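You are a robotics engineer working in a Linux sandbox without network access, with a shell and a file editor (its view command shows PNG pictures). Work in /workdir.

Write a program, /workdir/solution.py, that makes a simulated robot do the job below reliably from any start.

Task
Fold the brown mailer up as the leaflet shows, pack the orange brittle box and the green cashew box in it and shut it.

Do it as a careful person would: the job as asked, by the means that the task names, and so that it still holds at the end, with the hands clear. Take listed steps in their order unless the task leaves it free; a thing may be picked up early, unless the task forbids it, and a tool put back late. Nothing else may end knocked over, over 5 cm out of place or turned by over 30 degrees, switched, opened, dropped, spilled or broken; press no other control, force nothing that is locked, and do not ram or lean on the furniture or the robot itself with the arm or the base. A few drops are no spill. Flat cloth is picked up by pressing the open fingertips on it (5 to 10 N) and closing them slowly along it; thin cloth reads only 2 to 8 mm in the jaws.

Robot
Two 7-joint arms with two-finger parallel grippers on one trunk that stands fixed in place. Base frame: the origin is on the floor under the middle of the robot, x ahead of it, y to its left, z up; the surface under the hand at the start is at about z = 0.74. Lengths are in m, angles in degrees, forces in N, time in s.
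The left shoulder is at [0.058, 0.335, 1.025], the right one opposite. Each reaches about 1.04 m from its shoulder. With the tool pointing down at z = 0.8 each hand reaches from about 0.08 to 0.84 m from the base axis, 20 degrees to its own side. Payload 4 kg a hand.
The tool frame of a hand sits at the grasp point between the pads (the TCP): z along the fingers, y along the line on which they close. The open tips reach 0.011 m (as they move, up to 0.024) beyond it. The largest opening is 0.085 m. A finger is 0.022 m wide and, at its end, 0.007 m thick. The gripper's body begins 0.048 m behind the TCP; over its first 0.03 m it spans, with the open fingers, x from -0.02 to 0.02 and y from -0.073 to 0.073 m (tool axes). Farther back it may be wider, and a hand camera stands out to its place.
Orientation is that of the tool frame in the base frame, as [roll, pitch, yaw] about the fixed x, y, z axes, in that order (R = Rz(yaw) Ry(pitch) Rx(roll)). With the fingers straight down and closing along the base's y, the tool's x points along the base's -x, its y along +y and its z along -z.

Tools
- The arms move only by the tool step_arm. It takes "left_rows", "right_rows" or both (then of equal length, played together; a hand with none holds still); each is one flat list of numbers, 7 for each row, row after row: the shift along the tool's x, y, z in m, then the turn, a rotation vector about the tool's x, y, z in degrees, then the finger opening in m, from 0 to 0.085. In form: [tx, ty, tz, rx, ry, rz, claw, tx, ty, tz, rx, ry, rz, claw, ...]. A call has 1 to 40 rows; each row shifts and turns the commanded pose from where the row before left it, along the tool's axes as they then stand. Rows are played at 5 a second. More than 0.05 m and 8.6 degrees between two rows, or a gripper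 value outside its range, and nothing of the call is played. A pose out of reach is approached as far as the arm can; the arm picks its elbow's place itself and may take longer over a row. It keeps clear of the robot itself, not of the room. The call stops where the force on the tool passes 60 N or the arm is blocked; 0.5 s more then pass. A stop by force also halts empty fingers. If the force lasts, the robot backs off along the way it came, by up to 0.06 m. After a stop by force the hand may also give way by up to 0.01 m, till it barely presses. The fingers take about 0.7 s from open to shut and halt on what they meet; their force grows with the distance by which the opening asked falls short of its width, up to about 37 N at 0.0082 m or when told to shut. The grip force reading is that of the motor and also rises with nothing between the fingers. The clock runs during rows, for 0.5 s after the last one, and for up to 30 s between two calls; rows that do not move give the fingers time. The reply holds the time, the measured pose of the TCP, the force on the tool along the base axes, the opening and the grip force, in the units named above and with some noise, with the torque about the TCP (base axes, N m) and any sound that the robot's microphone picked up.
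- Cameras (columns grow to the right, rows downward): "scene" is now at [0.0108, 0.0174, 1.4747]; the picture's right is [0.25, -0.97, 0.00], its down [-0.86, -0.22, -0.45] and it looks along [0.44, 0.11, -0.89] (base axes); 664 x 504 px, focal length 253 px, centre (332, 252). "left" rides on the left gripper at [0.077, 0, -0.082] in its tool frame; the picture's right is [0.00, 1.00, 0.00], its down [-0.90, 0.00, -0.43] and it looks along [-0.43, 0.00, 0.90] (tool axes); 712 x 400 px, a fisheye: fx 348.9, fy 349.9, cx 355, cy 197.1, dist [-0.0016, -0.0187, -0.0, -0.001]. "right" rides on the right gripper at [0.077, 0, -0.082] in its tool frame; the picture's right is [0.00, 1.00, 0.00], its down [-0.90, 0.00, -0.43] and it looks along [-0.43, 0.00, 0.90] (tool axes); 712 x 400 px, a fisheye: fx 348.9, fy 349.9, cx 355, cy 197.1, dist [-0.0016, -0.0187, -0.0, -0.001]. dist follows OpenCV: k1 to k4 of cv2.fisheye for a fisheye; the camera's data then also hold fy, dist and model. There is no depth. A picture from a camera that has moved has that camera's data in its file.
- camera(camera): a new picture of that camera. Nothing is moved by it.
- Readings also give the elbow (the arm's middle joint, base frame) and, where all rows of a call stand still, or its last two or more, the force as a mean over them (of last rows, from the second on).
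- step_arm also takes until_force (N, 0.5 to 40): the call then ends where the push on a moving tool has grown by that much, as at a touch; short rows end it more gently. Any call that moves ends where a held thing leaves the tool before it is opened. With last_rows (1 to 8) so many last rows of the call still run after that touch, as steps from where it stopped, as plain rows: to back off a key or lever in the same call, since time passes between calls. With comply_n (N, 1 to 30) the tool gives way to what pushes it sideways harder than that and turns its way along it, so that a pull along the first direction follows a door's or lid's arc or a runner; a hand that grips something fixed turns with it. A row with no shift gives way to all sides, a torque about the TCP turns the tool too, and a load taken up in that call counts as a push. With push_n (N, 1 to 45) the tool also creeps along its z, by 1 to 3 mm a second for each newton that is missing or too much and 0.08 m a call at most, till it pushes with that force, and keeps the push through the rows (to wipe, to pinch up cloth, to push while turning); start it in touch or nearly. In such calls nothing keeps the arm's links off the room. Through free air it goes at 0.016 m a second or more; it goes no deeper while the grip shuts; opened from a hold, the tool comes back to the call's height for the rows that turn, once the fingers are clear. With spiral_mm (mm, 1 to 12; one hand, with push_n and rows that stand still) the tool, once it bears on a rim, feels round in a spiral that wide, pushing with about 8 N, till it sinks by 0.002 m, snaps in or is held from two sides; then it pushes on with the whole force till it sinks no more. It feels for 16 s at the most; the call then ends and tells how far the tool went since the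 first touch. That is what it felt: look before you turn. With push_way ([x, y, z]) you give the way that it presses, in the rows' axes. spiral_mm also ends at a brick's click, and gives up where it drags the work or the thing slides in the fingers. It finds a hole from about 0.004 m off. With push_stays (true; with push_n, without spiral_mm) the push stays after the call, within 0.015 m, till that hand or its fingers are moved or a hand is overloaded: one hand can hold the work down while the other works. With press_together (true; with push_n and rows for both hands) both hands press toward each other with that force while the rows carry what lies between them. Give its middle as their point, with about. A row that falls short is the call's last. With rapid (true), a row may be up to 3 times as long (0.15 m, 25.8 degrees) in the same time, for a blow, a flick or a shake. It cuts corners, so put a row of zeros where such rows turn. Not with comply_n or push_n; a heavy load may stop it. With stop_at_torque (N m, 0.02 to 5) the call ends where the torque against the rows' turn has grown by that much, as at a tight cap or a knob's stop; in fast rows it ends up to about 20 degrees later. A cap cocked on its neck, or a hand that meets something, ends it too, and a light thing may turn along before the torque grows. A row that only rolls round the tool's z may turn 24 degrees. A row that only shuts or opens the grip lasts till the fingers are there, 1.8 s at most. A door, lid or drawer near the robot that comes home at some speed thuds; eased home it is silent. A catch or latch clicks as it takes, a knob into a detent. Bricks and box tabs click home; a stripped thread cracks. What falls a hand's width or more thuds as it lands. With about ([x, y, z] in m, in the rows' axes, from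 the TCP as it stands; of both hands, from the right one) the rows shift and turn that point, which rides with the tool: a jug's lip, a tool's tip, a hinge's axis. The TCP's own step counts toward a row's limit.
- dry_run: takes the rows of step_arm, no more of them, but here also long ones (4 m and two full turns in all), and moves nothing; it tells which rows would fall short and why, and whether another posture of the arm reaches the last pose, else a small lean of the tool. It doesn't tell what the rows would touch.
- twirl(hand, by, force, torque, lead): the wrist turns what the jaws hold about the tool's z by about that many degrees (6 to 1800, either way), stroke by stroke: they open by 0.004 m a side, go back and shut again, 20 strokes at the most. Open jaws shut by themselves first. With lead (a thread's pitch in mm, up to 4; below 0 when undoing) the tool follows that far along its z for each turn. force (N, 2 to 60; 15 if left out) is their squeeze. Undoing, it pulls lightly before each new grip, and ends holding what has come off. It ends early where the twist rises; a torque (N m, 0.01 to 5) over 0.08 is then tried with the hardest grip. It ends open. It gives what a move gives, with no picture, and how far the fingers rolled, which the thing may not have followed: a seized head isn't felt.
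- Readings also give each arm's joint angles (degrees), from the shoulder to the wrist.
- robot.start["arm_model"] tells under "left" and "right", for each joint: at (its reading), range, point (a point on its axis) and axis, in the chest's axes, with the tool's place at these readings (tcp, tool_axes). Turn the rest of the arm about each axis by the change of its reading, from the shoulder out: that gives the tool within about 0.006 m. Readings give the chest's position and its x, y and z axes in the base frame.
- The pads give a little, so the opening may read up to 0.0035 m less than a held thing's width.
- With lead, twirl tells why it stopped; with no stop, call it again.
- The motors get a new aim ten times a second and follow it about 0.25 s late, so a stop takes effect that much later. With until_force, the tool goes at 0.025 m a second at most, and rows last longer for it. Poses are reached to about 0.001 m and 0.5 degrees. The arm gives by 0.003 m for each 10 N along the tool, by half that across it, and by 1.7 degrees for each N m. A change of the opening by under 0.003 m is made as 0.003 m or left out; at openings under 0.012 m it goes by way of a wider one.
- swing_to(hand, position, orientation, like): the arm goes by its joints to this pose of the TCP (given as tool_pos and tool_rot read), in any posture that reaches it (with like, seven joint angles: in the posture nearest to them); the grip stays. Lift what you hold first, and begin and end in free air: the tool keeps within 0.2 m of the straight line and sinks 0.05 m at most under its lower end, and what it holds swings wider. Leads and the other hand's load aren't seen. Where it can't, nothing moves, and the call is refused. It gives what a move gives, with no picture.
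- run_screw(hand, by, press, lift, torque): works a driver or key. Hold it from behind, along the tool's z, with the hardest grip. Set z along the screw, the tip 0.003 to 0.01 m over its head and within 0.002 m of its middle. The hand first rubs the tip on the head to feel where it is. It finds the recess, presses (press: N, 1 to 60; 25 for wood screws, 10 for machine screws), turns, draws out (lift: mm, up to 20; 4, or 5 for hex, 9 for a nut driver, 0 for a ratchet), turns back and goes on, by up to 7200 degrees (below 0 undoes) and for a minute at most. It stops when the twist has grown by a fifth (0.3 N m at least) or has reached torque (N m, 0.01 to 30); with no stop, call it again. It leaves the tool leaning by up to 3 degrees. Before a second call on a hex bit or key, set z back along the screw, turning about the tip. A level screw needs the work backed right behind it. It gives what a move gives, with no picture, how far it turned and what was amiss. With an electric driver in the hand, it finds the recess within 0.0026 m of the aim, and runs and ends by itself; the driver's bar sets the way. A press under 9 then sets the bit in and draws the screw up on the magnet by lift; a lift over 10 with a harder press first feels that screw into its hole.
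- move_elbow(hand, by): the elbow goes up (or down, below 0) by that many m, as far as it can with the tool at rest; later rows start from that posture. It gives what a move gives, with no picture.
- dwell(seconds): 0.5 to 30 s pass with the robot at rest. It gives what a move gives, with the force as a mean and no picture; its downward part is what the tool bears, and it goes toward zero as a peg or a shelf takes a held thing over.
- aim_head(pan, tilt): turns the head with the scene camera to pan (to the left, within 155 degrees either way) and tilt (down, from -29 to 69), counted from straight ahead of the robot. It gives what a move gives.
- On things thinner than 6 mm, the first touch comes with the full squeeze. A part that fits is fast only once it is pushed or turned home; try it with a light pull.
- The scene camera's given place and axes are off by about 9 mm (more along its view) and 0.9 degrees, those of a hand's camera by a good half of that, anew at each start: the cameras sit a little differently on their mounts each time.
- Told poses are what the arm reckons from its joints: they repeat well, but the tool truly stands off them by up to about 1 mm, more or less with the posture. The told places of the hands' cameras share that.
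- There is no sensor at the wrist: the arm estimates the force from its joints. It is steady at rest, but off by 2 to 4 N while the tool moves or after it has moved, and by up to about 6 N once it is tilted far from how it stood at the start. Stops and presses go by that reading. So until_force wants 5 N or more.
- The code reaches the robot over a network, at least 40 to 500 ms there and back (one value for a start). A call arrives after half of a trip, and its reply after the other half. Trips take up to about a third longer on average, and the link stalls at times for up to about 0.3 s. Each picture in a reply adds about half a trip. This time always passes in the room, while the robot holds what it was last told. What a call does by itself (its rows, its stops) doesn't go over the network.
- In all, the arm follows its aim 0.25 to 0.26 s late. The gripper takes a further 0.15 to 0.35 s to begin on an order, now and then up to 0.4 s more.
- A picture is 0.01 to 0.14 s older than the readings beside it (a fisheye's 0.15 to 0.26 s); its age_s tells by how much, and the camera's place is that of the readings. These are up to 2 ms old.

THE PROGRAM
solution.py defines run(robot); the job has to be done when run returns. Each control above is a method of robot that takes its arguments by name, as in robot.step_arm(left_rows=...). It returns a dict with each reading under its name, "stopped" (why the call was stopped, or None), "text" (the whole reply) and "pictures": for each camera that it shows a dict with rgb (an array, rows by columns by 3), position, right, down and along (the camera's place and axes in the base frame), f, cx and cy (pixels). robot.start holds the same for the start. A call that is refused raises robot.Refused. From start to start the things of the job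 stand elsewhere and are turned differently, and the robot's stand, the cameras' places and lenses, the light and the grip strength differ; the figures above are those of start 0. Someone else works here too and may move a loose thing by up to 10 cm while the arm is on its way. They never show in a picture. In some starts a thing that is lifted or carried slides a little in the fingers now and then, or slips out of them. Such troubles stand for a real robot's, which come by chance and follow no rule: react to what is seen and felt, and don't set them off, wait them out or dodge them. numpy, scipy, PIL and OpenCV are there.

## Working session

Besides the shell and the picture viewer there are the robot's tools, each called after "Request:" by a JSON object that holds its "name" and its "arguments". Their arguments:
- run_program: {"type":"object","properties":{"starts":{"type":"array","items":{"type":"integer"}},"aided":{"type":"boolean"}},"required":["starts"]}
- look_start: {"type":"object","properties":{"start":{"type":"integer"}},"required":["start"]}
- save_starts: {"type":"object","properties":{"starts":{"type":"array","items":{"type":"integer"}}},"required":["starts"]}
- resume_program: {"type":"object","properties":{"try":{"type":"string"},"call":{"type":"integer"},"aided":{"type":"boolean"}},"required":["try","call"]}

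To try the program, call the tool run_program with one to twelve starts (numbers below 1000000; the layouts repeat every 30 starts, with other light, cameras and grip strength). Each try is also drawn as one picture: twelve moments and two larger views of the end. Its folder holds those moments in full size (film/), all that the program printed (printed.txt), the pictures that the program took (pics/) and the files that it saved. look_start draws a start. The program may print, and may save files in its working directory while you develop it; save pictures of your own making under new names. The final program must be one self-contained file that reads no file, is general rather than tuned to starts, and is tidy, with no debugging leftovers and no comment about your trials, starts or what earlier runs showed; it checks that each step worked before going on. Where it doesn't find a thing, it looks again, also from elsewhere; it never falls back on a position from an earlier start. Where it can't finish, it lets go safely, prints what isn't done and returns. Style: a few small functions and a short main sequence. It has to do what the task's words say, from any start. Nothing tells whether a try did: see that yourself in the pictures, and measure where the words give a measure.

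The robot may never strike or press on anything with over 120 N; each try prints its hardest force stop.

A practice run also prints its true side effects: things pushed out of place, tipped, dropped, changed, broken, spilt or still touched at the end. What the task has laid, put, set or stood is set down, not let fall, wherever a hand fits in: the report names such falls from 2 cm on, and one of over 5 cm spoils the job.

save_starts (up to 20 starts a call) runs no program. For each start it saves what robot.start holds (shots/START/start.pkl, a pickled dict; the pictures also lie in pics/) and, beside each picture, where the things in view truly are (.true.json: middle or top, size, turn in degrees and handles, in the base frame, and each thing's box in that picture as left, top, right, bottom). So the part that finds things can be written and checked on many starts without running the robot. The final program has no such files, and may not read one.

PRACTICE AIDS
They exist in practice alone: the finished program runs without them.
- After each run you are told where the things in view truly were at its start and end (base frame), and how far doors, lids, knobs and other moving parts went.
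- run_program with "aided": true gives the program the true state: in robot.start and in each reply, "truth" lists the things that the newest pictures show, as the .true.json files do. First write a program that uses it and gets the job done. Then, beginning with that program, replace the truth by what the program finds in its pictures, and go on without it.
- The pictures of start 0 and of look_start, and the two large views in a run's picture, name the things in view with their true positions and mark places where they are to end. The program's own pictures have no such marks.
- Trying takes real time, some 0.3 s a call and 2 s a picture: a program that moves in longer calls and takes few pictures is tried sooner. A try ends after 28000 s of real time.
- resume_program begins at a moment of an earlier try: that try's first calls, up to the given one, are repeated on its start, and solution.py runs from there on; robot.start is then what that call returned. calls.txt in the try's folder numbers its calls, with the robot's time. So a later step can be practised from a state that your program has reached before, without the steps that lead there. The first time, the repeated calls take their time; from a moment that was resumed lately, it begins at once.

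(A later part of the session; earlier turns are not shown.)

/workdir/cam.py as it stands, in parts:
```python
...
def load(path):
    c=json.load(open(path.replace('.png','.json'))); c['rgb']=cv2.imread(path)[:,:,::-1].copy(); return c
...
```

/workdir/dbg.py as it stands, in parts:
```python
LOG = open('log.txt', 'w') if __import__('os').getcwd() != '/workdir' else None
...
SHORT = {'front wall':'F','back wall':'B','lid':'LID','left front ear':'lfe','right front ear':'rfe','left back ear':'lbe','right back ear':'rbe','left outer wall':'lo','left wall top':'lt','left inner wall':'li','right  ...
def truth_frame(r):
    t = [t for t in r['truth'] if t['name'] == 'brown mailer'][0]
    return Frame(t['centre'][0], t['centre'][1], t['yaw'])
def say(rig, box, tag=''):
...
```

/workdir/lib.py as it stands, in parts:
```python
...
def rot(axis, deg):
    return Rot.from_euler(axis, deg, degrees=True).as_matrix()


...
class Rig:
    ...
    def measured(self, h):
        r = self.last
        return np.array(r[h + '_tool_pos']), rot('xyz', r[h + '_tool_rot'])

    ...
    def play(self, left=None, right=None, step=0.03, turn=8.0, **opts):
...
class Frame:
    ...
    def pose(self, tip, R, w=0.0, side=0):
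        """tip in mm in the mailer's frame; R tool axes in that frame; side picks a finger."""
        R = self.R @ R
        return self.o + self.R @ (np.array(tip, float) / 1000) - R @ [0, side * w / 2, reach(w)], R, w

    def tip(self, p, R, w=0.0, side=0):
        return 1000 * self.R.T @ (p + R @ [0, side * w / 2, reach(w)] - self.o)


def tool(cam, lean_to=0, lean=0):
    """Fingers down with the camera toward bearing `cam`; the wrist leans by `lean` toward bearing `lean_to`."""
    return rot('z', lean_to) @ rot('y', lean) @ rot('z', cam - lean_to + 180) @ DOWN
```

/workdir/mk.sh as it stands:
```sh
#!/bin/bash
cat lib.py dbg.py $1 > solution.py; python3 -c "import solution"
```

Request:
{"name": "run_program", "arguments": {"starts": [2], "aided": true}}

```text
start 2: the program ran to its end; ended at 69 s after 20 calls; force stops 0; side effects: order box is still touched; picture: runs/018_start2/film.png
truly, at the start (base frame, m): brown mailer middle [0.482, -0.13, 0.741], turned -85.0 degrees; orange brittle box middle [0.53, 0.176, 0.749], turned -7.0 degrees; brown mailer inside top [0.486, -0.13, 0.743], turned -85.0 degrees; green cashew box middle [0.421, 0.306, 0.75], turned -1.0 degrees; brown mailer right outer wall middle [0.494, -0.264, 0.741], turned to 0.0 degrees (shut 90.0, open 0.0); brown mailer right wall top middle [0.497, -0.299, 0.741], turned to 0.0 degrees (shut 90.0, open 0.0); brown mailer right front ear middle [0.402, -0.265, 0.741], turned to -0.0 degrees (shut 90.0, open 0.0); brown mailer right back ear middle [0.585, -0.248, 0.741], turned to 0.0 degrees (shut 90.0, open 0.0); brown mailer right inner wall middle [0.5, -0.333, 0.741], turned to 0.0 degrees (shut 90.0, open 0.0); brown mailer front wall middle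 [0.389, -0.139, 0.741], turned to 0.0 degrees (shut 90.0, open 0.0); brown mailer back wall middle [0.574, -0.121, 0.741], turned to -0.0 degrees (shut 90.0, open 0.0); leaflet middle [0.728, 0.278, 0.873], turned -92.0 degrees; brown mailer right lid wing middle [0.677, -0.228, 0.741], turned to 0.0 degrees (shut 90.0, open 0.0); brown mailer left inner wall middle [0.463, 0.073, 0.741], turned to 0.0 degrees (shut 90.0, open 0.0); brown mailer lid middle [0.665, -0.113, 0.741], turned to -0.0 degrees (shut 90.0, open 0.0); brown mailer left wall top middle [0.466, 0.039, 0.741], turned to 0.0 degrees (shut 90.0, open 0.0)
truly, at the end (base frame, m): brown mailer middle [0.486, -0.132, 0.741], turned -85.0 degrees; orange brittle box middle [0.53, 0.176, 0.749], turned -7.0 degrees; brown mailer inside top [0.49, -0.131, 0.743], turned -85.0 degrees; green cashew box middle [0.421, 0.306, 0.75], turned -1.0 degrees; brown mailer back wall middle [0.579, -0.123, 0.742], turned to 0.0 degrees (shut 90.0, open 0.0); brown mailer front wall middle [0.394, -0.14, 0.742], turned to 0.4 degrees (shut 90.0, open 0.0); brown mailer right front ear middle [0.407, -0.267, 0.742], turned to 0.0 degrees (shut 90.0, open 0.0); brown mailer right outer wall middle [0.499, -0.266, 0.742], turned to 0.3 degrees (shut 90.0, open 0.0); brown mailer right back ear middle [0.589, -0.25, 0.742], turned to 0.1 degrees (shut 90.0, open 0.0); brown mailer left outer wall middle [0.473, 0.003, 0.742], turned to 0.5 degrees (shut 90.0, open 0.0); brown mailer left back ear middle [0.565, 0.004, 0.742], turned to 0.0 degrees (shut 90.0, open 0.0); brown mailer lid middle [0.67, -0.114, 0.742], turned to -0.0 degrees (shut 90.0, open 0.0); brown mailer right wall top middle [0.502, -0.301,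 0.742], turned to -0.0 degrees (shut 90.0, open 0.0); brown mailer left wall top middle [0.47, 0.038, 0.742], turned to -0.0 degrees (shut 90.0, open 0.0); brown mailer left front ear middle [0.383, -0.013, 0.742], turned to 0.0 degrees (shut 90.0, open 0.0); brown mailer right lid wing middle [0.682, -0.229, 0.742], turned to 0.0 degrees (shut 90.0, open 0.0)
truly, parts that move: brown mailer right outer wall turns from 90 (shut) to 0 (open) degrees: 0 at the start, 0 to 0.4 on the way, 0.3 at the end; brown mailer right wall top turns from 90 (shut) to 0 (open) degrees: 0 at the start, 0 to 0 on the way, -0 at the end; brown mailer right front ear turns from 90 (shut) to 0 (open) degrees: -0 at the start, -0 to -0 on the way, 0 at the end; brown mailer right back ear turns from 90 (shut) to 0 (open) degrees: 0 at the start, 0 to 0.1 on the way, 0.1 at the end; brown mailer right inner wall turns from 90 (shut) to 0 (open) degrees: 0 at the start, 0 to 0 on the way, -0 at the end; brown mailer front wall turns from 90 (shut) to 0 (open) degrees: 0 at the start, 0 to 0.4 on the way, 0.4 at the end; brown mailer back wall turns from 90 (shut) to 0 (open) degrees: -0 at the start, -0 to -0 on the way, 0 at the end; brown mailer right lid wing turns from 90 (shut) to 0 (open) degrees: 0 at the start, 0 to 0 on the way, 0 at the end
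```

```bash
cd /workdir && cat > lg <<'E'
#!/bin/bash
cut -c1-${2:-260} $(ls -d /workdir/runs/* | tail -${1:-1} | head -1)/log.txt
E
chmod +x lg; ./lg
```

```text
[hold] t=4.4 L [15.8 22.8  9.2] w0.0 F[-8.7 -2.3 32.7] R [103.6  -1.3 226.5] w85.1 F[ 0.5 -0.1 -0.6] | M[0. 0. 1.] yaw-85.0 tilt0 
[above] t=15.3 L [16.4 23.   9.2] w0.0 F[-6.3 -1.7 32.5] R [  26.1 -109.1    1.8] w40.0 F[1.1 0.6 6.6] | M[ 1. -0.  1.] yaw-85.0 tilt0 
[edge] t=17.1 L [17.  25.2  9.3] w0.0 F[-3.6  0.9 30.1] R [  26.4 -102.     0.8] w42.5 F[ -0.1 -13.    8.2] | M[1. 3. 1.] yaw-85.0 tilt0 
[arc24] t=18.6 L [17.4 26.1 10.4] w0.0 F[-0.7  2.2  4.6] R [ 26.7 -98.   18.2] w40.0 F[-0.7 -0.  -1.2] STOP row 3 (right hand): the held thing left the tool; the comma | M[1. 4. 1.] yaw-85.0 tilt0 
[arc80] t=20.7 L [17.5 26.1 10.4] w0.0 F[-0.5  2.1  4.5] R [ 25.5 -51.8  44.4] w40.0 F[-0.6 -1.  -0.4] | M[1. 4. 1.] yaw-85.0 tilt0 
[off] t=21.9 L [17.5 26.1 10.4] w0.0 F[-0.5  2.3  4.6] R [  24.9 -124.5   46.6] w40.0 F[-0.7  0.8 -0.2] | M[1. 4. 1.] yaw-85.0 tilt0 
[push120] t=25.3 L [17.5 26.1 10.5] w0.0 F[-0.3  2.1  4.4] R [ 55.3 -47.2  41.1] w0.0 F[ 0.1 -0.1  0. ] | M[1. 4. 1.] yaw-85.0 tilt0 
[off] t=27.3 L [17.6 26.1 10.4] w0.0 F[-0.2  2.1  4.5] R [  55.  -125.7   15. ] w0.0 F[ 0.3  0.8 -0.7] | M[1. 4. 1.] yaw-85.0 tilt0 
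[push150] t=29.5 L [17.6 26.2 10.5] w0.0 F[-0.1  2.1  4.4] R [ 55.1 -30.2  25.3] w0.0 F[ 0.4 -0.6  1.1] | M[1. 4. 1.] yaw-85.0 tilt0 
[off] t=31.9 L [17.6 26.2 10.4] w0.0 F[-0.2  2.1  4.6] R [  55.  -125.9   15.2] w0.0 F[0.3 1.3 0.6] | M[1. 4. 1.] yaw-85.0 tilt0 
[push165] t=34.3 L [17.6 26.2 10.5] w0.0 F[-0.   2.   4.4] R [ 54.9 -25.1  14.8] w0.0 F[-0.8 -0.1  0.9] | M[1. 4. 1.] yaw-85.0 tilt0 
[off] t=36.9 L [17.7 26.2 10.5] w0.0 F[-0.1  2.   4.5] R [  55.  -126.2   15.2] w0.0 F[-0.2 -0.6 -1.4] | M[1. 4. 1.] yaw-85.0 tilt0 
[push180] t=39.4 L [17.7 26.2 10.5] w0.0 F[-0.   1.9  4.4] R [ 54.7 -23.8   2.9] w0.0 F[-1.   0.7  0.5] | M[1. 4. 1.] yaw-85.0 tilt0 
[off] t=42.2 L [17.7 26.2 10.5] w0.0 F[0.1 2.1 4.4] R [  55.2 -125.9   14.7] w0.0 F[-0.8  0.3 -0.2] | M[1. 4. 1.] yaw-85.0 tilt0 
[push190] t=45.0 L [17.7 26.2 10.5] w0.0 F[0.3 2.3 4.1] R [ 55.6 -24.5   2.7] w0.0 F[ 2.3 -4.5 15.5] | M[1. 4. 1.] yaw-85.0 tilt0 
[off] t=47.8 L [17.7 26.2 10.5] w0.0 F[0.3 2.  4.5] R [  55.5 -125.9   14.9] w0.0 F[ 0.  -0.6 -0.3] | M[1. 4. 1.] yaw-85.0 tilt0 
[dwell] t=68.4 L [17.9 26.2 10.5] w0.0 F[0.6 2.  4.6] R [  55.3 -125.4   15.3] w0.0 F[-0.  -0.5 -0.3] | M[2. 4. 1.] yaw-85.0 tilt0 
```

```bash
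cd /workdir && cut -c1-330 runs/018*/calls.txt | head -8; python3 -c "
import json; d=json.load(open('runs/018_start2/truth.json')); print(type(d), list(d)[:10] if isinstance(d,dict) else len(d))"; cat runs/018*/printed.txt; for r in 011 012 013 014 015; do echo == $r; grep -v hold runs/${r}*/log.txt | sed -e 's/L \[[^R]*//' -e 's/yaw.*tilt0//' | cut -c1-130 | head -14; done
```

```text
1 4.4 s step_arm
2 12.9 s step_arm
3 15.3 s step_arm
4 17.1 s step_arm
5 18.6 s step_arm
6 20.7 s step_arm
7 21.9 s step_arm
8 23.5 s step_arm
== 011
[above] t=7.2 R [214.9  -0.6   3.9] w59.6 F[-0.2  0.5 -0.4] | M[ 1. -0.  1.]  
[edge] t=8.0 R [204.4  -0.    4.2] w60.3 F[5.1 0.5 0.6] | M[ 1. -0.  1.]  
[arc5] t=9.4 R [ 2.042e+02 -1.000e-01  1.970e+01] w59.9 F[ 3.1  0.2 -1. ] | M[ 1. -0.  1.]  ri=2 ro=3 rt=3
[arc10] t=10.8 R [ 2.03e+02 -2.00e-01  3.54e+01] w59.9 F[ 1.3  1.6 -1.2] | M[ 1. -0.  1.]  ri=5 ro=6 rt=5
[arc15] t=12.1 R [ 2.019e+02 -2.000e-01  4.930e+01] w59.9 F[ 1.6  0.9 -0.9] | M[ 1. -0.  1.]  ri=7 ro=8 rt=7
[arc20] t=13.5 R [199.7  -0.   63.6] w59.6 F[-1.6  0.3 -1.5] | M[ 1. -0.  1.]  
[under] t=14.6 R [184.6  -0.3  61.6] w59.6 F[-1.8 -0.5 -1.5] | M[ 1. -0.  1.]  
[out] t=16.9 R [230.5  -0.7  99.7] w59.6 F[-0.8 -0.7 -1.4] | M[ 1. -0.  1.]  
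[turned] t=29.1 R [ 49.4 -79.8 150.4] w85.1 F[ 0.2 -0.4  0. ] | M[0. 0. 1.]  
[press] t=30.9 R [ 49.  -82.1   1.3] w86.6 F[-0.4  1.1 13.5] | M[0. 0. 1.]  
[squeeze] t=32.0 R [ 49.1 -84.2   1.7] w79.9 F[-0.5 -4.6 16.6] | M[0. 0. 1.]  
[arc10] t=33.6 R [ 49.2 -84.    7.3] w79.2 F[-0.7 -5.7 16.4] | M[0. 0. 1.]  F=11
[arc20] t=35.5 R [ 49.2 -83.3  11.1] w78.8 F[-1.  -7.2 16.5] | M[0. 0. 1.]  F=19
[arc30] t=36.9 R [ 49.7 -80.1   9.9] w75.9 F[-0.6 -1.3  3.6] | M[0. 1. 1.]  F=5
== 012
[above] t=14.4 R [  25.2 -115.     3. ] w39.6 F[ 0.2  1.2 -1.3] | M[ 1. -0.  1.]  
[edge] t=15.2 R [ 25.2 -99.7   5.4] w40.3 F[-0.6 -2.6  4.6] | M[ 1. -0.  1.]  
[arc15] t=16.4 R [ 24.7 -95.8  18.8] w40.0 F[-1.1  0.1 -1.7] | M[ 1. -0.  1.]  
[arc30] t=17.6 R [ 25.3 -90.6  33.7] w40.0 F[-0.2 -0.7 -1.9] | M[ 1. -0.  1.]  
[arc45] t=18.7 R [ 24.8 -81.6  46.2] w40.0 F[-1.  -0.2 -0.6] | M[ 1. -0.  1.]  
[off] t=20.2 R [  25.5 -130.4   37.8] w40.0 F[-0.2  0.2 -1.2] | M[ 1. -0.  1.]  
[under] t=24.3 R [  36.6 -109.7   38.9] w0.0 F[ 0.2  0.1 -1.9] !!right off 39 q[47.6, 26.6, 18.6, 140.4, 21.0, -1.4, -138.0] | M[ 
[push60] t=25.5 R [ 36.5 -69.5  57.2] w0.0 F[-0.1 -1.2 -1.5] !!right off 38 q[35.1, 24.9, 7.1, 132.5, 28.4, 8.1, -141.7] | M[ 1. -
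[off] t=26.7 R [ 36.7 -88.   40.8] w0.0 F[-0.9 -0.2 -1.3] !!right off 36 q[41.5, 27.0, 13.5, 136.4, 28.6, 2.1, -143.6] | M[ 1. -0.
[push90] t=28.3 R [ 37.1 -46.9  62.2] w0.0 F[-0.7 -1.1 -0.8] !!right off 35 q[30.3, 25.6, 3.2, 128.6, 26.4, 11.3, -137.8] | M[ 1. 
[off] t=29.9 R [ 36.6 -87.8  41.5] w0.0 F[-0.8  0.6 -1. ] !!right off 37 q[41.5, 26.8, 13.6, 136.4, 27.3, 2.1, -142.3] | M[ 1. -0.
[push105] t=31.6 R [ 36.5 -35.5  59.7] w0.0 F[-0.4  0.6 -0.6] !!right off 34 q[28.1, 26.8, 1.3, 126.6, 28.0, 12.2, -138.7] | M[ 1.
[off] t=33.6 R [ 36.6 -88.2  41.3] w0.0 F[-0.3 -0.1 -0.8] !!right off 37 q[41.5, 26.8, 13.5, 136.5, 29.1, 2.1, -144.1] | M[ 1. -0.
[push120] t=35.6 R [ 36.7 -24.9  54.8] w0.0 F[-0.2 -0.1 -0.7] !!right off 32 q[26.5, 28.3, 0.1, 125.2, 29.7, 12.2, -139.7] | M[ 1.
== 013
[above] t=14.4 R [  24.7 -100.4    2.6] w60.7 F[-0.3  1.4  2.5] | M[ 1. -0.  1.]  
[edge] t=15.8 R [ 24.8 -93.7   2. ] w61.4 F[-1.1 -8.2  5.4] | M[ 1. -0.  1.]  
[arc15] t=16.9 R [ 25.3 -86.9  17.5] w60.3 F[-0.5 -1.3 -2. ] | M[1. 2. 1.]  
[arc30] t=18.1 R [ 25.6 -80.3  32.2] w60.3 F[-1.  -0.3 -0.3] | M[1. 2. 1.]  
[arc45] t=19.3 R [ 25.5 -71.8  44.5] w60.3 F[-1.6 -0.2 -0.9] | M[1. 2. 1.]  
[off] t=20.6 R [  25.5 -120.7   38.7] w60.3 F[-1.  -0.4 -0.9] | M[1. 2. 1.]  
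[under] t=33.0 R [  50.1 -120.     5.3] w0.0 F[-0.1  0.  -2.1] | M[1. 2. 1.]  
[push60] t=34.2 R [ 50.3 -93.4  29.1] w0.0 F[-0.9 -0.6 -0.9] | M[1. 2. 1.]  
[off] t=35.4 R [  49.9 -107.8    8.3] w0.0 F[-0.3  0.8 -0.5] | M[1. 2. 1.]  
[push90] t=37.2 R [ 49.7 -74.2  42. ] w0.0 F[ 0.1 -0.5 -1.5] | M[1. 2. 1.]  
[off] t=38.7 R [  49.8 -107.9    8.3] w0.0 F[-0.3 -0.1 -0.5] | M[1. 2. 1.]  
[push105] t=40.5 R [ 49.7 -63.8  44.4] w0.0 F[-1.7 -0.3 -1.1] | M[1. 2. 1.]  
[off] t=42.3 R [  50.1 -108.1    8.6] w0.0 F[-0.8  0.3 -1.4] | M[1. 2. 1.]  
[push120] t=44.3 R [ 49.9 -54.1  43.4] w0.0 F[ 0.4 -0.1 -1.7] | M[1. 2. 1.]  
== 014
[above] t=14.6 R [ 25.4 -99.8   2.7] w69.6 F[ 1.  -9.8  8. ] !!left off 17 q[8.5, 69.8, -54.6, 80.6, 29.7, 40.0, 120.5] | M[1. 3. 
[edge] t=16.1 R [ 26.6 -94.8   2.8] w69.2 F[  2.3 -23.5  12.2] !!left off 19 q[8.3, 70.1, -54.8, 79.9, 29.4, 40.4, 120.7] | M[2. 7
[arc4] t=17.1 R [ 26.6 -93.4   3.1] w68.4 F[  1.8 -20.5   1.5] !!left off 19 q[8.2, 70.3, -54.9, 79.6, 29.3, 40.7, 120.8] | M[2. 8
[arc8] t=18.1 R [ 27.1 -93.6   4.1] w68.1 F[  1.8 -17.5  -5.5] !!left off 20 q[8.2, 70.4, -55.0, 79.4, 29.3, 40.8, 121.0] | M[2. 8
[arc12] t=19.1 R [ 27.7 -93.    6.4] w68.1 F[  2.1 -16.3  -8.9] !!left off 20 q[8.2, 70.2, -54.9, 79.5, 29.4, 40.7, 120.9] | M[2. 
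[arc16] t=20.1 R [ 28.6 -92.3  10.2] w67.7 F[  2.7 -16.2 -10. ] !!left off 21 q[8.3, 70.1, -54.8, 79.4, 29.4, 40.6, 120.7] | M[ 2.
[arc22] t=21.1 R [ 27.6 -87.9  19.3] w68.1 F[  3.3 -13.8  -5.3] !!left off 21 q[8.2, 70.1, -54.7, 79.6, 29.5, 40.4, 120.7] | M[ 2.
[arc30] t=22.1 R [ 28.1 -85.7  24.7] w67.7 F[  2.5 -14.7  -7.6] !!left off 21 q[8.1, 70.3, -54.9, 79.3, 29.2, 40.7, 120.7] | M[ 2.
[arc40] t=23.1 R [ 27.1 -81.5  33.5] w67.3 F[  1.4 -18.4  -6.6] !!left off 22 q[8.2, 70.3, -54.7, 78.9, 29.0, 40.9, 120.3] !!right
[off] t=24.0 R [  25.6 -100.3   36.9] w69.9 F[-0.1  1.5 -0.2] !!left off 21 q[9.1, 68.7, -53.3, 80.8, 30.4, 38.7, 119.0] | M[ 2. 1
[above] t=25.2 R [ 26.1 -94.5   2.1] w70.3 F[0.9 0.  3.6] !!left off 21 q[8.7, 68.8, -53.6, 81.3, 30.6, 38.1, 119.7] | M[ 2. 12.  
[edge] t=27.0 R [ 26.5 -90.8   2.3] w69.2 F[  2.  -24.4  12.6] !!left off 21 q[8.2, 69.9, -54.5, 80.0, 29.8, 39.6, 120.6] | M[ 2. 
[arc4] t=28.0 R [ 26.9 -89.6   2.4] w67.7 F[  1.9 -21.    0.8] !!left off 22 q[8.1, 70.1, -54.7, 79.6, 29.6, 40.1, 120.7] | M[ 2. 
[arc8] t=29.0 R [ 27.3 -89.5   3.1] w67.7 F[  2.3 -20.3  -5.6] !!left off 22 q[8.1, 70.3, -54.9, 79.3, 29.4, 40.5, 120.9] | M[ 2. 
== 015
[] t=29.1 R [130.7   0.1 270. ] w0.0 F[-0.7  0.3 -2.2] | Traceback (most recent call last):
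  File "<string>", line 2, in <module>
    import json; d=json.load(open('runs/018_start2/truth.json')); print(type(d), list(d)[:10] if isinstance(d,dict) else len(d))
                             ~~~~^^^^^^^^^^^^^^^^^^^^^^^^^^^^^^
FileNotFoundError: [Errno 2] No such file or directory: 'runs/018_start2/truth.json'
```

```bash
cd /workdir && cat >> dbg.py <<'E'
def start_no():
    return int(__import__('os').getcwd().split('start')[-1])
def angles(rig):
    return {SHORT.get(t['name'][13:]): t['now'] for t in rig.last.get('truth') or [] if 'now' in t}
def note(*a):
    print(*a, file=LOG, flush=True)
E
cat > e3.py <<'E'

def run(robot):
    rig = Rig(robot); box = truth_frame(robot.start)
    P = box.pose
    RL = tool(-90,135,45)
    rig.play(left=[P([15,22,150],RL), P([15,22,25],RL), P([15,22,-11],RL)]); say(rig,box,'hold')
    rig.play(right=[P([130,-80,200],tool(b),0.04) for b in (-90,-180,-270,-360)], turn=8.5)
    u=25
    lean,push,dz={2:(2,11,-1.5),32:(-2,9,-2.5),62:(10,11,-1)}[start_no()]
    def A(v,z,w=0.04): return P([u,v,z],tool(0,-90,lean),w,1)
    def show(tag):
        r=rig.last; w=r['right_width']
        note(tag, box.tip(*rig.measured('right'),w,1).round(2)[1:], round(w*1000,1), r['right_grasp_force'], (box.R.T@r['right_force']).round(1), (box.R.T@r['right_moment']).round(2), 'F',angles(rig).get('F'), (r['stopped'] or '')[:60])
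    rig.play(right=[A(-130,30),A(-130,10),A(-130,dz)]); show('above')
    rig.play(right=[A(-124+push,dz)],step=0.003); show('edge')
    def arc(a,d=0): return A(-61.5+push*max(0,min(1,(50-a)/25))-62.5*np.cos(np.radians(a)),62*np.sin(np.radians(a))-d)
    for a in (0,2,4,6,8,10,12,14,17,20,25):
        rig.play(right=[arc(a)]); show(a)
    if angles(rig)['F']<15: return
    rig.play(right=[arc(35),arc(50,3),arc(65,10),arc(80,17)]); say(rig,box,'arc80')
    rig.play(right=[A(-125,45),A(-145,45)]); say(rig,box,'off')
    u=55
    R=tool(0)
    def push(a):
        c,s=np.cos(np.radians(a)),np.sin(np.radians(a))
        if a<90: return P([u,-61.5-10-62.5*c,62.5*s-17],R)
        return P([u,-61.5-7-1.4*s-45*c,1.4+45*s-1.4*c],R)
    rig.play(right=[P([u,-150,70],R,0.04),P([u,-150,70],R),P([u,-140,20],R)])
    for a in (150,165,180,190):
        rig.play(right=[push(t) for t in list(range(45,a,15))+[a]]); say(rig,box,f'push{a}')
        rig.play(right=[push(t) for t in range(a//15*15,29,-15)]); note('rest',angles(rig).get('F'))
    rig.last = robot.dwell(seconds=20); note('rest',angles(rig).get('F'))
E
./mk.sh e3.py
```

```text
(no output)
```

Request:
{"name": "run_program", "arguments": {"starts": [2,32,62], "aided": true}}

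```text
start 2: the program ran to its end; ended at 26 s after 15 calls; force stops 0; side effects: order box is still touched; picture: runs/019_start2/film.png
truly, at the start (base frame, m): brown mailer middle [0.482, -0.13, 0.741], turned -85.0 degrees; orange brittle box middle [0.53, 0.176, 0.749], turned -7.0 degrees; brown mailer inside top [0.486, -0.13, 0.743], turned -85.0 degrees; green cashew box middle [0.421, 0.306, 0.75], turned -1.0 degrees; brown mailer right outer wall middle [0.494, -0.264, 0.741], turned to 0.0 degrees (shut 90.0, open 0.0); brown mailer right wall top middle [0.497, -0.299, 0.741], turned to 0.0 degrees (shut 90.0, open 0.0); brown mailer right front ear middle [0.402, -0.265, 0.741], turned to -0.0 degrees (shut 90.0, open 0.0); brown mailer right back ear middle [0.585, -0.248, 0.741], turned to 0.0 degrees (shut 90.0, open 0.0); brown mailer right inner wall middle [0.5, -0.333, 0.741], turned to 0.0 degrees (shut 90.0, open 0.0); brown mailer front wall middle [0.389, -0.139, 0.741], turned to 0.0 degrees (shut 90.0, open 0.0); brown mailer back wall middle [0.574, -0.121, 0.741], turned to -0.0 degrees (shut 90.0, open 0.0); leaflet middle [0.728, 0.278, 0.873], turned -92.0 degrees; brown mailer right lid wing middle [0.677, -0.228, 0.741], turned to 0.0 degrees (shut 90.0, open 0.0); brown mailer left inner wall middle [0.463, 0.073, 0.741], turned to 0.0 degrees (shut 90.0, open 0.0); brown mailer lid middle [0.665, -0.113, 0.741], turned to -0.0 degrees (shut 90.0, open 0.0); brown mailer left wall top middle [0.466, 0.039, 0.741], turned to 0.0 degrees (shut 90.0, open 0.0)
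truly, at the end (base frame, m): brown mailer middle [0.486, -0.131, 0.741], turned -85.0 degrees; orange brittle box middle [0.53, 0.176, 0.749], turned -7.0 degrees; brown mailer inside top [0.49, -0.131, 0.743], turned -85.0 degrees; green cashew box middle [0.421, 0.306, 0.75], turned -1.0 degrees; brown mailer front wall middle [0.394, -0.14, 0.742], turned to 0.8 degrees (shut 90.0, open 0.0); brown mailer back wall middle [0.579, -0.123, 0.742], turned to 0.0 degrees (shut 90.0, open 0.0); brown mailer right front ear middle [0.407, -0.267, 0.742], turned to 0.2 degrees (shut 90.0, open 0.0); brown mailer right outer wall middle [0.499, -0.266, 0.742], turned to 0.4 degrees (shut 90.0, open 0.0); brown mailer right back ear middle [0.589, -0.25, 0.742], turned to 0.0 degrees (shut 90.0, open 0.0); brown mailer left outer wall middle [0.473, 0.003, 0.742], turned to 0.2 degrees (shut 90.0, open 0.0); brown mailer left back ear middle [0.565, 0.004, 0.742], turned to 0.0 degrees (shut 90.0, open 0.0); brown mailer lid middle [0.67, -0.114, 0.742], turned to -0.0 degrees (shut 90.0, open 0.0); brown mailer left front ear middle [0.383, -0.013, 0.742], turned to 0.3 degrees (shut 90.0, open 0.0); brown mailer right wall top middle [0.502, -0.3, 0.742], turned to -0.0 degrees (shut 90.0, open 0.0); brown mailer left wall top middle [0.47, 0.038, 0.742], turned to -0.0 degrees (shut 90.0, open 0.0); brown mailer right lid wing middle [0.681, -0.229, 0.742], turned to 0.0 degrees (shut 90.0, open 0.0)
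truly, parts that move: brown mailer right outer wall turns from 90 (shut) to 0 (open) degrees: 0 at the start, 0 to 0.4 on the way, 0.4 at the end; brown mailer right wall top turns from 90 (shut) to 0 (open) degrees: 0 at the start, 0 to 0 on the way, -0 at the end; brown mailer right front ear turns from 90 (shut) to 0 (open) degrees: -0 at the start, -0 to 0.2 on the way, 0.2 at the end; brown mailer right back ear turns from 90 (shut) to 0 (open) degrees: 0 at the start, 0 to 0 on the way, 0 at the end; brown mailer right inner wall turns from 90 (shut) to 0 (open) degrees: 0 at the start, 0 to 0 on the way, 0 at the end; brown mailer front wall turns from 90 (shut) to 0 (open) degrees: 0 at the start, 0 to 2.4 on the way, 0.8 at the end; brown mailer back wall turns from 90 (shut) to 0 (open) degrees: -0 at the start, -0 to 0.1 on the way, 0 at the end; brown mailer right lid wing turns from 90 (shut) to 0 (open) degrees: 0 at the start, 0 to 0 on the way, 0 at the end

start 32: the program ran to its end; ended at 26 s after 15 calls; force stops 0; side effects: order box is still touched; picture: runs/019_start32/film.png
truly, at the start (base frame, m): brown mailer middle [0.482, -0.13, 0.741], turned -85.0 degrees; orange brittle box middle [0.53, 0.176, 0.749], turned -7.0 degrees; brown mailer inside top [0.486, -0.13, 0.743], turned -85.0 degrees; green cashew box middle [0.421, 0.305, 0.75], turned -1.0 degrees; leaflet middle [0.728, 0.278, 0.873], turned -92.0 degrees; brown mailer left inner wall middle [0.463, 0.073, 0.741], turned to 0.0 degrees (shut 90.0, open 0.0); brown mailer front wall middle [0.389, -0.139, 0.741], turned to 0.0 degrees (shut 90.0, open 0.0); brown mailer right front ear middle [0.402, -0.265, 0.741], turned to -0.0 degrees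 (shut 90.0, open 0.0); brown mailer left wall top middle [0.466, 0.039, 0.741], turned to 0.0 degrees (shut 90.0, open 0.0); brown mailer right outer wall middle [0.494, -0.265, 0.741], turned to 0.0 degrees (shut 90.0, open 0.0); brown mailer right wall top middle [0.497, -0.299, 0.741], turned to 0.0 degrees (shut 90.0, open 0.0); brown mailer left outer wall middle [0.469, 0.004, 0.741], turned to 0.0 degrees (shut 90.0, open 0.0); brown mailer left back ear middle [0.561, 0.005, 0.741], turned to 0.0 degrees (shut 90.0, open 0.0); brown mailer right inner wall middle [0.5, -0.333, 0.741], turned to 0.0 degrees (shut 90.0, open 0.0); brown mailer back wall middle [0.574, -0.121, 0.741], turned to -0.0 degrees (shut 90.0, open 0.0); brown mailer right back ear middle [0.585, -0.248, 0.741], turned to 0.0 degrees (shut 90.0, open 0.0)
truly, at the end (base frame, m): brown mailer middle [0.483, -0.132, 0.741], turned -85.0 degrees; orange brittle box middle [0.53, 0.176, 0.749], turned -7.0 degrees; brown mailer inside top [0.487, -0.131, 0.743], turned -85.0 degrees; green cashew box middle [0.421, 0.305, 0.75], turned -1.0 degrees; brown mailer front wall middle [0.391, -0.14, 0.741], turned to -0.0 degrees (shut 90.0, open 0.0); brown mailer back wall middle [0.576, -0.123, 0.742], turned to 0.0 degrees (shut 90.0, open 0.0); brown mailer right front ear middle [0.403, -0.267, 0.742], turned to 0.0 degrees (shut 90.0, open 0.0); brown mailer right outer wall middle [0.495, -0.266, 0.742], turned to 0.0 degrees (shut 90.0, open 0.0); brown mailer right back ear middle [0.586, -0.25, 0.742], turned to 0.0 degrees (shut 90.0, open 0.0); brown mailer left outer wall middle [0.47, 0.003, 0.742], turned to 0.0 degrees (shut 90.0, open 0.0); brown mailer left back ear middle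 [0.562, 0.004, 0.742], turned to 0.0 degrees (shut 90.0, open 0.0); brown mailer lid middle [0.667, -0.115, 0.742], turned to -0.0 degrees (shut 90.0, open 0.0); brown mailer left front ear middle [0.38, -0.013, 0.742], turned to 0.0 degrees (shut 90.0, open 0.0); brown mailer right wall top middle [0.499, -0.301, 0.742], turned to -0.0 degrees (shut 90.0, open 0.0); brown mailer left wall top middle [0.467, 0.038, 0.742], turned to -0.0 degrees (shut 90.0, open 0.0); brown mailer right lid wing middle [0.678, -0.229, 0.742], turned to 0.0 degrees (shut 90.0, open 0.0)
truly, parts that move: brown mailer left inner wall turns from 90 (shut) to 0 (open) degrees: 0 at the start, 0 to 0 on the way, 0 at the end; brown mailer front wall turns from 90 (shut) to 0 (open) degrees: 0 at the start, 0 to 0 on the way, -0 at the end; brown mailer right front ear turns from 90 (shut) to 0 (open) degrees: -0 at the start, -0 to -0 on the way, 0 at the end; brown mailer left wall top turns from 90 (shut) to 0 (open) degrees: 0 at the start, 0 to 0 on the way, -0 at the end; brown mailer right outer wall turns from 90 (shut) to 0 (open) degrees: 0 at the start, 0 to 0 on the way, 0 at the end; brown mailer right wall top turns from 90 (shut) to 0 (open) degrees: 0 at the start, 0 to 0 on the way, -0 at the end; brown mailer left outer wall turns from 90 (shut) to 0 (open) degrees: 0 at the start, 0 to 0 on the way, 0 at the end; brown mailer left back ear turns from 90 (shut) to 0 (open) degrees: 0 at the start, 0 to 0 on the way, 0 at the end

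start 62: the program ran to its end; ended at 28 s after 15 calls; force stops 0; side effects: order box is still touched; picture: runs/019_start62/film.png
truly, at the start (base frame, m): brown mailer middle [0.482, -0.13, 0.741], turned -85.0 degrees; orange brittle box middle [0.53, 0.176, 0.749], turned -7.0 degrees; brown mailer inside top [0.486, -0.13, 0.743], turned -85.0 degrees; green cashew box middle [0.421, 0.305, 0.75], turned -1.0 degrees; brown mailer left inner wall middle [0.463, 0.073, 0.741], turned to 0.0 degrees (shut 90.0, open 0.0); leaflet middle [0.728, 0.278, 0.873], turned -92.0 degrees; brown mailer left wall top middle [0.466, 0.039, 0.741], turned to 0.0 degrees (shut 90.0, open 0.0); brown mailer left outer wall middle [0.469, 0.004, 0.741], turned to 0.0 degrees (shut 90.0, open 0.0); brown mailer left back ear middle [0.561, 0.005, 0.741], turned to 0.0 degrees (shut 90.0, open 0.0); brown mailer front wall middle [0.389, -0.139, 0.741], turned to 0.0 degrees (shut 90.0, open 0.0); brown mailer right front ear middle [0.402, -0.265, 0.741], turned to -0.0 degrees (shut 90.0, open 0.0); brown mailer right outer wall middle [0.494, -0.265, 0.741], turned to 0.0 degrees (shut 90.0, open 0.0); brown mailer left lid wing middle [0.655, 0.002, 0.741], turned to 0.0 degrees (shut 90.0, open 0.0); brown mailer left front ear middle [0.378, -0.012, 0.741], turned to -0.0 degrees (shut 90.0, open 0.0); brown mailer back wall middle [0.574, -0.121, 0.741], turned to -0.0 degrees (shut 90.0, open 0.0); brown mailer right wall top middle [0.497, -0.299, 0.741], turned to 0.0 degrees (shut 90.0, open 0.0)
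truly, at the end (base frame, m): brown mailer middle [0.485, -0.132, 0.741], turned -84.0 degrees; orange brittle box middle [0.53, 0.176, 0.749], turned -7.0 degrees; brown mailer inside top [0.489, -0.132, 0.743], turned -84.0 degrees; green cashew box middle [0.421, 0.305, 0.75], turned -1.0 degrees; brown mailer front wall middle [0.393, -0.141, 0.742], turned to 0.1 degrees (shut 90.0, open 0.0); brown mailer back wall middle [0.578, -0.123, 0.741], turned to 0.0 degrees (shut 90.0, open 0.0); brown mailer right front ear middle [0.406, -0.268, 0.742], turned to 0.0 degrees (shut 90.0, open 0.0); brown mailer right outer wall middle [0.498, -0.267, 0.742], turned to 0.0 degrees (shut 90.0, open 0.0); brown mailer right back ear middle [0.589, -0.25, 0.742], turned to 0.1 degrees (shut 90.0, open 0.0); brown mailer left back ear middle [0.564, 0.003, 0.742], turned to 0.1 degrees (shut 90.0, open 0.0); brown mailer left outer wall middle [0.472, 0.002, 0.742], turned to 0.1 degrees (shut 90.0, open 0.0); brown mailer lid middle [0.669, -0.114, 0.742], turned to -0.0 degrees (shut 90.0, open 0.0); brown mailer left front ear middle [0.382, -0.014, 0.742], turned to 0.0 degrees (shut 90.0, open 0.0); brown mailer right wall top middle [0.502, -0.301, 0.742], turned to -0.0 degrees (shut 90.0, open 0.0); brown mailer left wall top middle [0.469, 0.037, 0.742], turned to -0.0 degrees (shut 90.0, open 0.0); brown mailer right lid wing middle [0.681, -0.229, 0.742], turned to 0.0 degrees (shut 90.0, open 0.0)
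truly, parts that move: brown mailer left inner wall turns from 90 (shut) to 0 (open) degrees: 0 at the start, 0 to 0 on the way, 0 at the end; brown mailer left wall top turns from 90 (shut) to 0 (open) degrees: 0 at the start, 0 to 0 on the way, -0 at the end; brown mailer left outer wall turns from 90 (shut) to 0 (open) degrees: 0 at the start, 0 to 0.1 on the way, 0.1 at the end; brown mailer left back ear turns from 90 (shut) to 0 (open) degrees: 0 at the start, 0 to 0.1 on the way, 0.1 at the end; brown mailer front wall turns from 90 (shut) to 0 (open) degrees: 0 at the start, 0 to 13.6 on the way, 0.1 at the end; brown mailer right front ear turns from 90 (shut) to 0 (open) degrees: -0 at the start, -0 to -0 on the way, 0 at the end; brown mailer right outer wall turns from 90 (shut) to 0 (open) degrees: 0 at the start, 0 to 0.1 on the way, 0 at the end; brown mailer left lid wing turns from 90 (shut) to 0 (open) degrees: 0 at the start, 0 to 0 on the way, 0 at the end
```

```bash
cd /workdir && for i in 3 2 1; do ./lg $i; echo; done
```

```text
[hold] t=4.4 L [15.8 22.8  9.2] w0.0 F[-8.7 -2.3 32.7] R [103.6  -1.3 226.5] w85.1 F[ 0.5 -0.1 -0.6] | M[0. 0. 1.] yaw-85.0 tilt0 
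above [-129.4     1.09] 40.3 1.3 [ 0.1 -0.8  6.2] [ 0.23 -0.13  0.26] F -0.0 
edge [-123.04    0.44] 42.2 5.6 [  0.3 -11.6   6.8] [-0.52  0.04  0.36] F 0.0 
0 [-122.94    0.44] 42.2 5.7 [ -1.  -12.4   4.8] [-0.47  0.02  0.34] F 0.1 
2 [-122.61    0.6 ] 41.4 4.0 [ -0.9 -10.9   0.3] [-0.35  0.04  0.34] F 0.3 
4 [-121.53    2.68] 40.7 4.2 [-1.3 -9.5  0.2] [-0.31 -0.16  0.32] F 2.4 
6 [-119.81    3.83] 40.0 0.1 [-0.7 -0.9  0.3] [-0.05  0.05  0.22] F 0.9 stopped in row 1 (right hand): the held thing left the tool;
8 [-112.62    9.42] 40.0 0.1 [-0.7  0.8 -1.3] [-0.2   0.02 -0.02] F 0.8 
10 [-111.88   10.66] 40.0 0.1 [-1.1  0.1 -1.1] [-0.07 -0.09  0.03] F 0.8 
12 [-112.17   12.76] 40.0 0.1 [-1.6  0.4 -0.8] [-0.14 -0.18  0.12] F 0.8 
14 [-111.46   15.16] 40.0 0.0 [-1.7  0.7 -0.6] [-0.2  -0.23  0.11] F 0.8 
17 [-110.23   18.52] 40.0 0.1 [-0.2  0.6 -0.5] [-0.13 -0.16  0.12] F 0.8 
20 [-109.41   21.72] 40.0 0.1 [-0.5  1.1 -1.2] [-0.13 -0.28  0.13] F 0.8 
25 [-107.48   26.42] 40.0 0.0 [-0.2 -0.7 -1.2] [ 0.12 -0.12  0.05] F 0.8 

[hold] t=4.6 L [15.7 22.4  9.1] w0.0 F[-7.4 -4.  28.8] R [ 51.6 -67.2 330.3] w85.3 F[0.4 1.  0.6] | M[ 1. -0.  1.] yaw-85.0 tilt0 
above [-127.97    2.17] 41.2 2.5 [ 2.2  2.4 11.8] [ 0.16 -0.04 -0.03] F -0.0 
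edge [-120.92    2.47] 42.4 4.4 [-0.8 -6.5 12.9] [-0.36 -0.22  0.05] F -0.0 
0 [-119.77    2.76] 41.6 2.5 [-1.1 -4.6  9. ] [-0.14 -0.22  0.04] F -0.0 
2 [-115.42    3.08] 39.9 0.1 [-1.2 -1.   1.5] [-0.03 -0.17 -0.04] F 0.0 stopped in row 1 (right hand): the held thing left the tool;
4 [-114.43    4.35] 39.7 0.0 [-0.3 -0.4  0.4] [ 0.09 -0.08 -0.04] F 0.0 
6 [-114.72    5.85] 39.7 0.1 [-0.2 -1.   0.2] [ 0.24 -0.07 -0.05] F 0.0 
8 [-114.36    8.28] 39.7 0.0 [0.3 0.3 0.9] [ 0.13 -0.11 -0.1 ] F 0.0 
10 [-114.12   10.55] 39.7 0.1 [ 0.5 -0.4  0.4] [ 0.22 -0.13 -0.04] F 0.0 
12 [-113.69   12.75] 39.7 0.1 [-0.6  0.8 -0.6] [-0.03 -0.31 -0.1 ] F 0.0 
14 [-112.58   14.95] 39.7 0.1 [-0.6  1.3 -0.2] [-0.05 -0.33 -0.1 ] F 0.0 
17 [-111.75   18.25] 39.7 0.1 [0.9 1.  0.7] [-0.05 -0.16 -0.15] F 0.0 
20 [-111.03   21.15] 39.7 0.1 [-0.6  1.1  0.4] [-0.04 -0.4  -0.11] F 0.0 
25 [-109.2    25.85] 39.7 0.0 [-0.2 -0.1  1.4] [ 0.01 -0.24 -0.14] F -0.0 

[hold] t=4.2 L [16.5 22.9  8.5] w0.0 F[-10.4  -4.8  28.3] R [ 27.4 -55.2 302.5] w85.1 F[-0.1 -0.4 -0.6] | M[ 1. -0.  1.] yaw-85.0 tilt0 
above [-130.13    0.69] 40.9 0.0 [0.  1.5 6.5] [-0.21  0.25  0.16] F 0.0 
edge [-121.75    0.39] 41.9 5.1 [ -1.3 -12.1   8.1] [ 0.03 -0.04  0.01] F -0.0 
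0 [-121.55    0.39] 41.9 5.8 [ -0.7 -12.    6.3] [ 0.05 -0.03  0.04] F -0.0 
2 [-120.49    0.84] 41.6 4.7 [ -0.3 -10.7   2.3] [ 0.02 -0.1  -0.01] F 0.2 
4 [-120.55    2.98] 41.6 3.9 [-1.7 -8.9 -0.4] [ 0.04 -0.23 -0.12] F 2.1 
6 [-120.06    4.88] 41.6 4.1 [ 0.2 -8.1 -2. ] [ 0.02 -0.01 -0.04] F 3.8 
8 [-120.03    6.43] 41.9 4.3 [-0.2 -9.3 -3.1] [-0.06 -0.09 -0.06] F 5.3 
10 [-119.74    8.08] 41.6 3.9 [-0.6 -8.3 -3.2] [-0.09 -0.23 -0.05] F 6.8 
12 [-119.32   10.44] 41.6 4.5 [-1.  -9.4 -3.6] [-0.07 -0.33 -0.13] F 9.0 
14 [-118.67   12.91] 41.6 3.8 [-0.4 -9.7 -3.7] [ 0.02 -0.2  -0.15] F 11.1 
17 [-117.97   15.51] 41.6 4.9 [ 0.6 -8.9 -3.8] [-0.07 -0.06 -0.05] F 13.6 
20 [-109.88   20.92] 40.9 0.2 [ 0.3  0.6 -0.2] [-0.01  0.02 -0.02] F 0.1 
25 [-106.86   26.49] 40.9 0.0 [0.1 0.5 0.3] [-0.02  0.01 -0.04] F 0.1 
```

```bash
cd /workdir && cat >> dbg.py <<'E'
FLAT = {'front wall':(0,-93.3),'back wall':(0,93),'lid':(0,184.3),'left outer wall':(-134.8,0),'right outer wall':(134.8,0),'left inner wall':(-204.3,0),'right inner wall':(204.3,0)}
def true_frame(r):
    """Pose of the mailer from the truth, with the yaw refined by the hinge pivots."""
    T = r['truth']; m = [t for t in T if t['name'] == 'brown mailer'][0]
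    c = np.array(m['centre'][:2]); y0 = m['yaw']; a = []
    for t in T:
        n = t['name'][13:]
        if n in FLAT:
            d = np.array(t['centre'][:2]) - c; e = rot('z', y0)[:2, :2] @ FLAT[n]
            x = (e[0]*d[1]-e[1]*d[0]) / (np.linalg.norm(e)*np.linalg.norm(d))
            if abs(x) < 0.03 and np.linalg.norm(d) > 0.05: a.append((np.degrees(x), d @ d))
    a = np.array(a + [(0, 0.02)])
    return Frame(*c, y0 + np.clip(np.average(a[:, 0], weights=a[:, 1]), -0.5, 0.5))
E
cat > e3.py <<'E'

def run(robot):
    rig = Rig(robot); box = true_frame(robot.start)
    RL = tool(-90,135,45)
    rig.play(left=[box.pose([15,22,150],RL), box.pose([15,22,25],RL)])
    rig.play(right=[box.pose([130,-80,200],tool(b),0.04) for b in (-90,-180,-270,-360)], turn=8.5)
    u=25; told=False
    for lean,push,dz,yaw,ramp in ((10,7,-1,0,0),(15,7,-1,0,0),(20,7,-1,0,0),(20,7,-3,0,0),(28,7,-2,0,0),(5,7,-1,0,0),(5,7,-4,0,0),(10,7,-1,20,0),(5,7,-1,0,1.5),(10,14,-1,0,0),(15,14,-2,0,0),(15,11,-1,0,0),(15,11,-1,0,0)):
        box = true_frame(rig.last); P=box.pose
        rig.play(left=[P([15,22,20],RL), P([15,22,-12],RL)])
        def A(v,z,l=0,w=0.04): return P([u,v,z],tool(yaw,-90,lean+l),w,1)
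        rig.play(right=[A(-133,30),A(-133,10),A(-133,dz)])
        s=f'lean{lean} push{push} dz{dz} yaw{yaw} ramp{ramp}: '
        def show():
            r=rig.last; f=box.R.T@r['right_force']; t=box.tip(*rig.measured('right'),r['right_width'],1)
            return f" [{angles(rig).get('F')} z{t[2]:.1f} {f[1]:.0f},{f[2]:.0f}{' STOP' if r['stopped'] else ''}]"
        s+=show()
        rig.play(right=[A(-125.3+push,dz)],step=0.003); s+=show()
        def arc(a): return A(-61.5+push-63.8*np.cos(np.radians(a)),62*np.sin(np.radians(a)),ramp*a)
        for a in (5,8,11,14,16):
            rig.play(right=[arc(a-1),arc(a)]); s+=show()
            if rig.last['stopped'] and not told: told=True; note(rig.last['stopped'])
            if rig.last['stopped'] or angles(rig)['F']<a-6: break
        note(s)
        rig.play(right=[A(-140,20)])
        rig.play(left=[P([15,22,20],RL)])
E
./mk.sh e3.py
```

```text
(no output)
```

Request:
{"name": "run_program", "arguments": {"starts": [2], "aided": true}}

```text
start 2: the program ran to its end; ended at 126 s after 101 calls; force stops 0; side effects: none; picture: runs/020_start2/film.png
truly, at the start (base frame, m): brown mailer middle [0.482, -0.13, 0.741], turned -85.0 degrees; orange brittle box middle [0.53, 0.176, 0.749], turned -7.0 degrees; brown mailer inside top [0.486, -0.13, 0.743], turned -85.0 degrees; green cashew box middle [0.421, 0.306, 0.75], turned -1.0 degrees; brown mailer right outer wall middle [0.494, -0.264, 0.741], turned to 0.0 degrees (shut 90.0, open 0.0); brown mailer right wall top middle [0.497, -0.299, 0.741], turned to 0.0 degrees (shut 90.0, open 0.0); brown mailer right front ear middle [0.402, -0.265, 0.741], turned to -0.0 degrees (shut 90.0, open 0.0); brown mailer right back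 ear middle [0.585, -0.248, 0.741], turned to 0.0 degrees (shut 90.0, open 0.0); brown mailer right inner wall middle [0.5, -0.333, 0.741], turned to 0.0 degrees (shut 90.0, open 0.0); brown mailer front wall middle [0.389, -0.139, 0.741], turned to 0.0 degrees (shut 90.0, open 0.0); brown mailer back wall middle [0.574, -0.121, 0.741], turned to -0.0 degrees (shut 90.0, open 0.0); leaflet middle [0.728, 0.278, 0.873], turned -92.0 degrees; brown mailer right lid wing middle [0.677, -0.228, 0.741], turned to 0.0 degrees (shut 90.0, open 0.0); brown mailer left inner wall middle [0.463, 0.073, 0.741], turned to 0.0 degrees (shut 90.0, open 0.0); brown mailer lid middle [0.665, -0.113, 0.741], turned to -0.0 degrees (shut 90.0, open 0.0); brown mailer left wall top middle [0.466, 0.039, 0.741], turned to 0.0 degrees (shut 90.0, open 0.0)
truly, at the end (base frame, m): brown mailer middle [0.487, -0.137, 0.741], turned -84.0 degrees; orange brittle box middle [0.53, 0.176, 0.749], turned -7.0 degrees; brown mailer inside top [0.491, -0.136, 0.743], turned -84.0 degrees; green cashew box middle [0.421, 0.306, 0.75], turned -1.0 degrees; brown mailer back wall middle [0.58, -0.127, 0.742], turned to 0.0 degrees (shut 90.0, open 0.0); brown mailer front wall middle [0.395, -0.146, 0.742], turned to 0.1 degrees (shut 90.0, open 0.0); brown mailer right front ear middle [0.409, -0.273, 0.742], turned to 0.2 degrees (shut 90.0, open 0.0); brown mailer right outer wall middle [0.501, -0.271, 0.742], turned to 0.1 degrees (shut 90.0, open 0.0); brown mailer right back ear middle [0.591, -0.254, 0.742], turned to 0.2 degrees (shut 90.0, open 0.0); brown mailer left outer wall middle [0.474, -0.002, 0.742], turned to 0.1 degrees (shut 90.0, open 0.0); brown mailer left back ear middle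 [0.566, -0.001, 0.742], turned to 0.1 degrees (shut 90.0, open 0.0); brown mailer lid middle [0.671, -0.118, 0.742], turned to -0.0 degrees (shut 90.0, open 0.0); brown mailer left front ear middle [0.383, -0.019, 0.742], turned to 0.1 degrees (shut 90.0, open 0.0); brown mailer right wall top middle [0.504, -0.306, 0.742], turned to -0.0 degrees (shut 90.0, open 0.0); brown mailer left wall top middle [0.47, 0.032, 0.742], turned to -0.0 degrees (shut 90.0, open 0.0); brown mailer right lid wing middle [0.683, -0.233, 0.742], turned to 0.2 degrees (shut 90.0, open 0.0)
truly, parts that move: brown mailer right outer wall turns from 90 (shut) to 0 (open) degrees: 0 at the start, 0 to 0.2 on the way, 0.1 at the end; brown mailer right wall top turns from 90 (shut) to 0 (open) degrees: 0 at the start, 0 to 0 on the way, -0 at the end; brown mailer right front ear turns from 90 (shut) to 0 (open) degrees: -0 at the start, -0 to 0.2 on the way, 0.2 at the end; brown mailer right back ear turns from 90 (shut) to 0 (open) degrees: 0 at the start, 0 to 0.3 on the way, 0.2 at the end; brown mailer right inner wall turns from 90 (shut) to 0 (open) degrees: 0 at the start, 0 to 0 on the way, 0 at the end; brown mailer front wall turns from 90 (shut) to 0 (open) degrees: 0 at the start, 0 to 10.6 on the way, 0.1 at the end; brown mailer back wall turns from 90 (shut) to 0 (open) degrees: -0 at the start, -0 to 0.1 on the way, 0 at the end; brown mailer right lid wing turns from 90 (shut) to 0 (open) degrees: 0 at the start, 0 to 0.2 on the way, 0.2 at the end
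```

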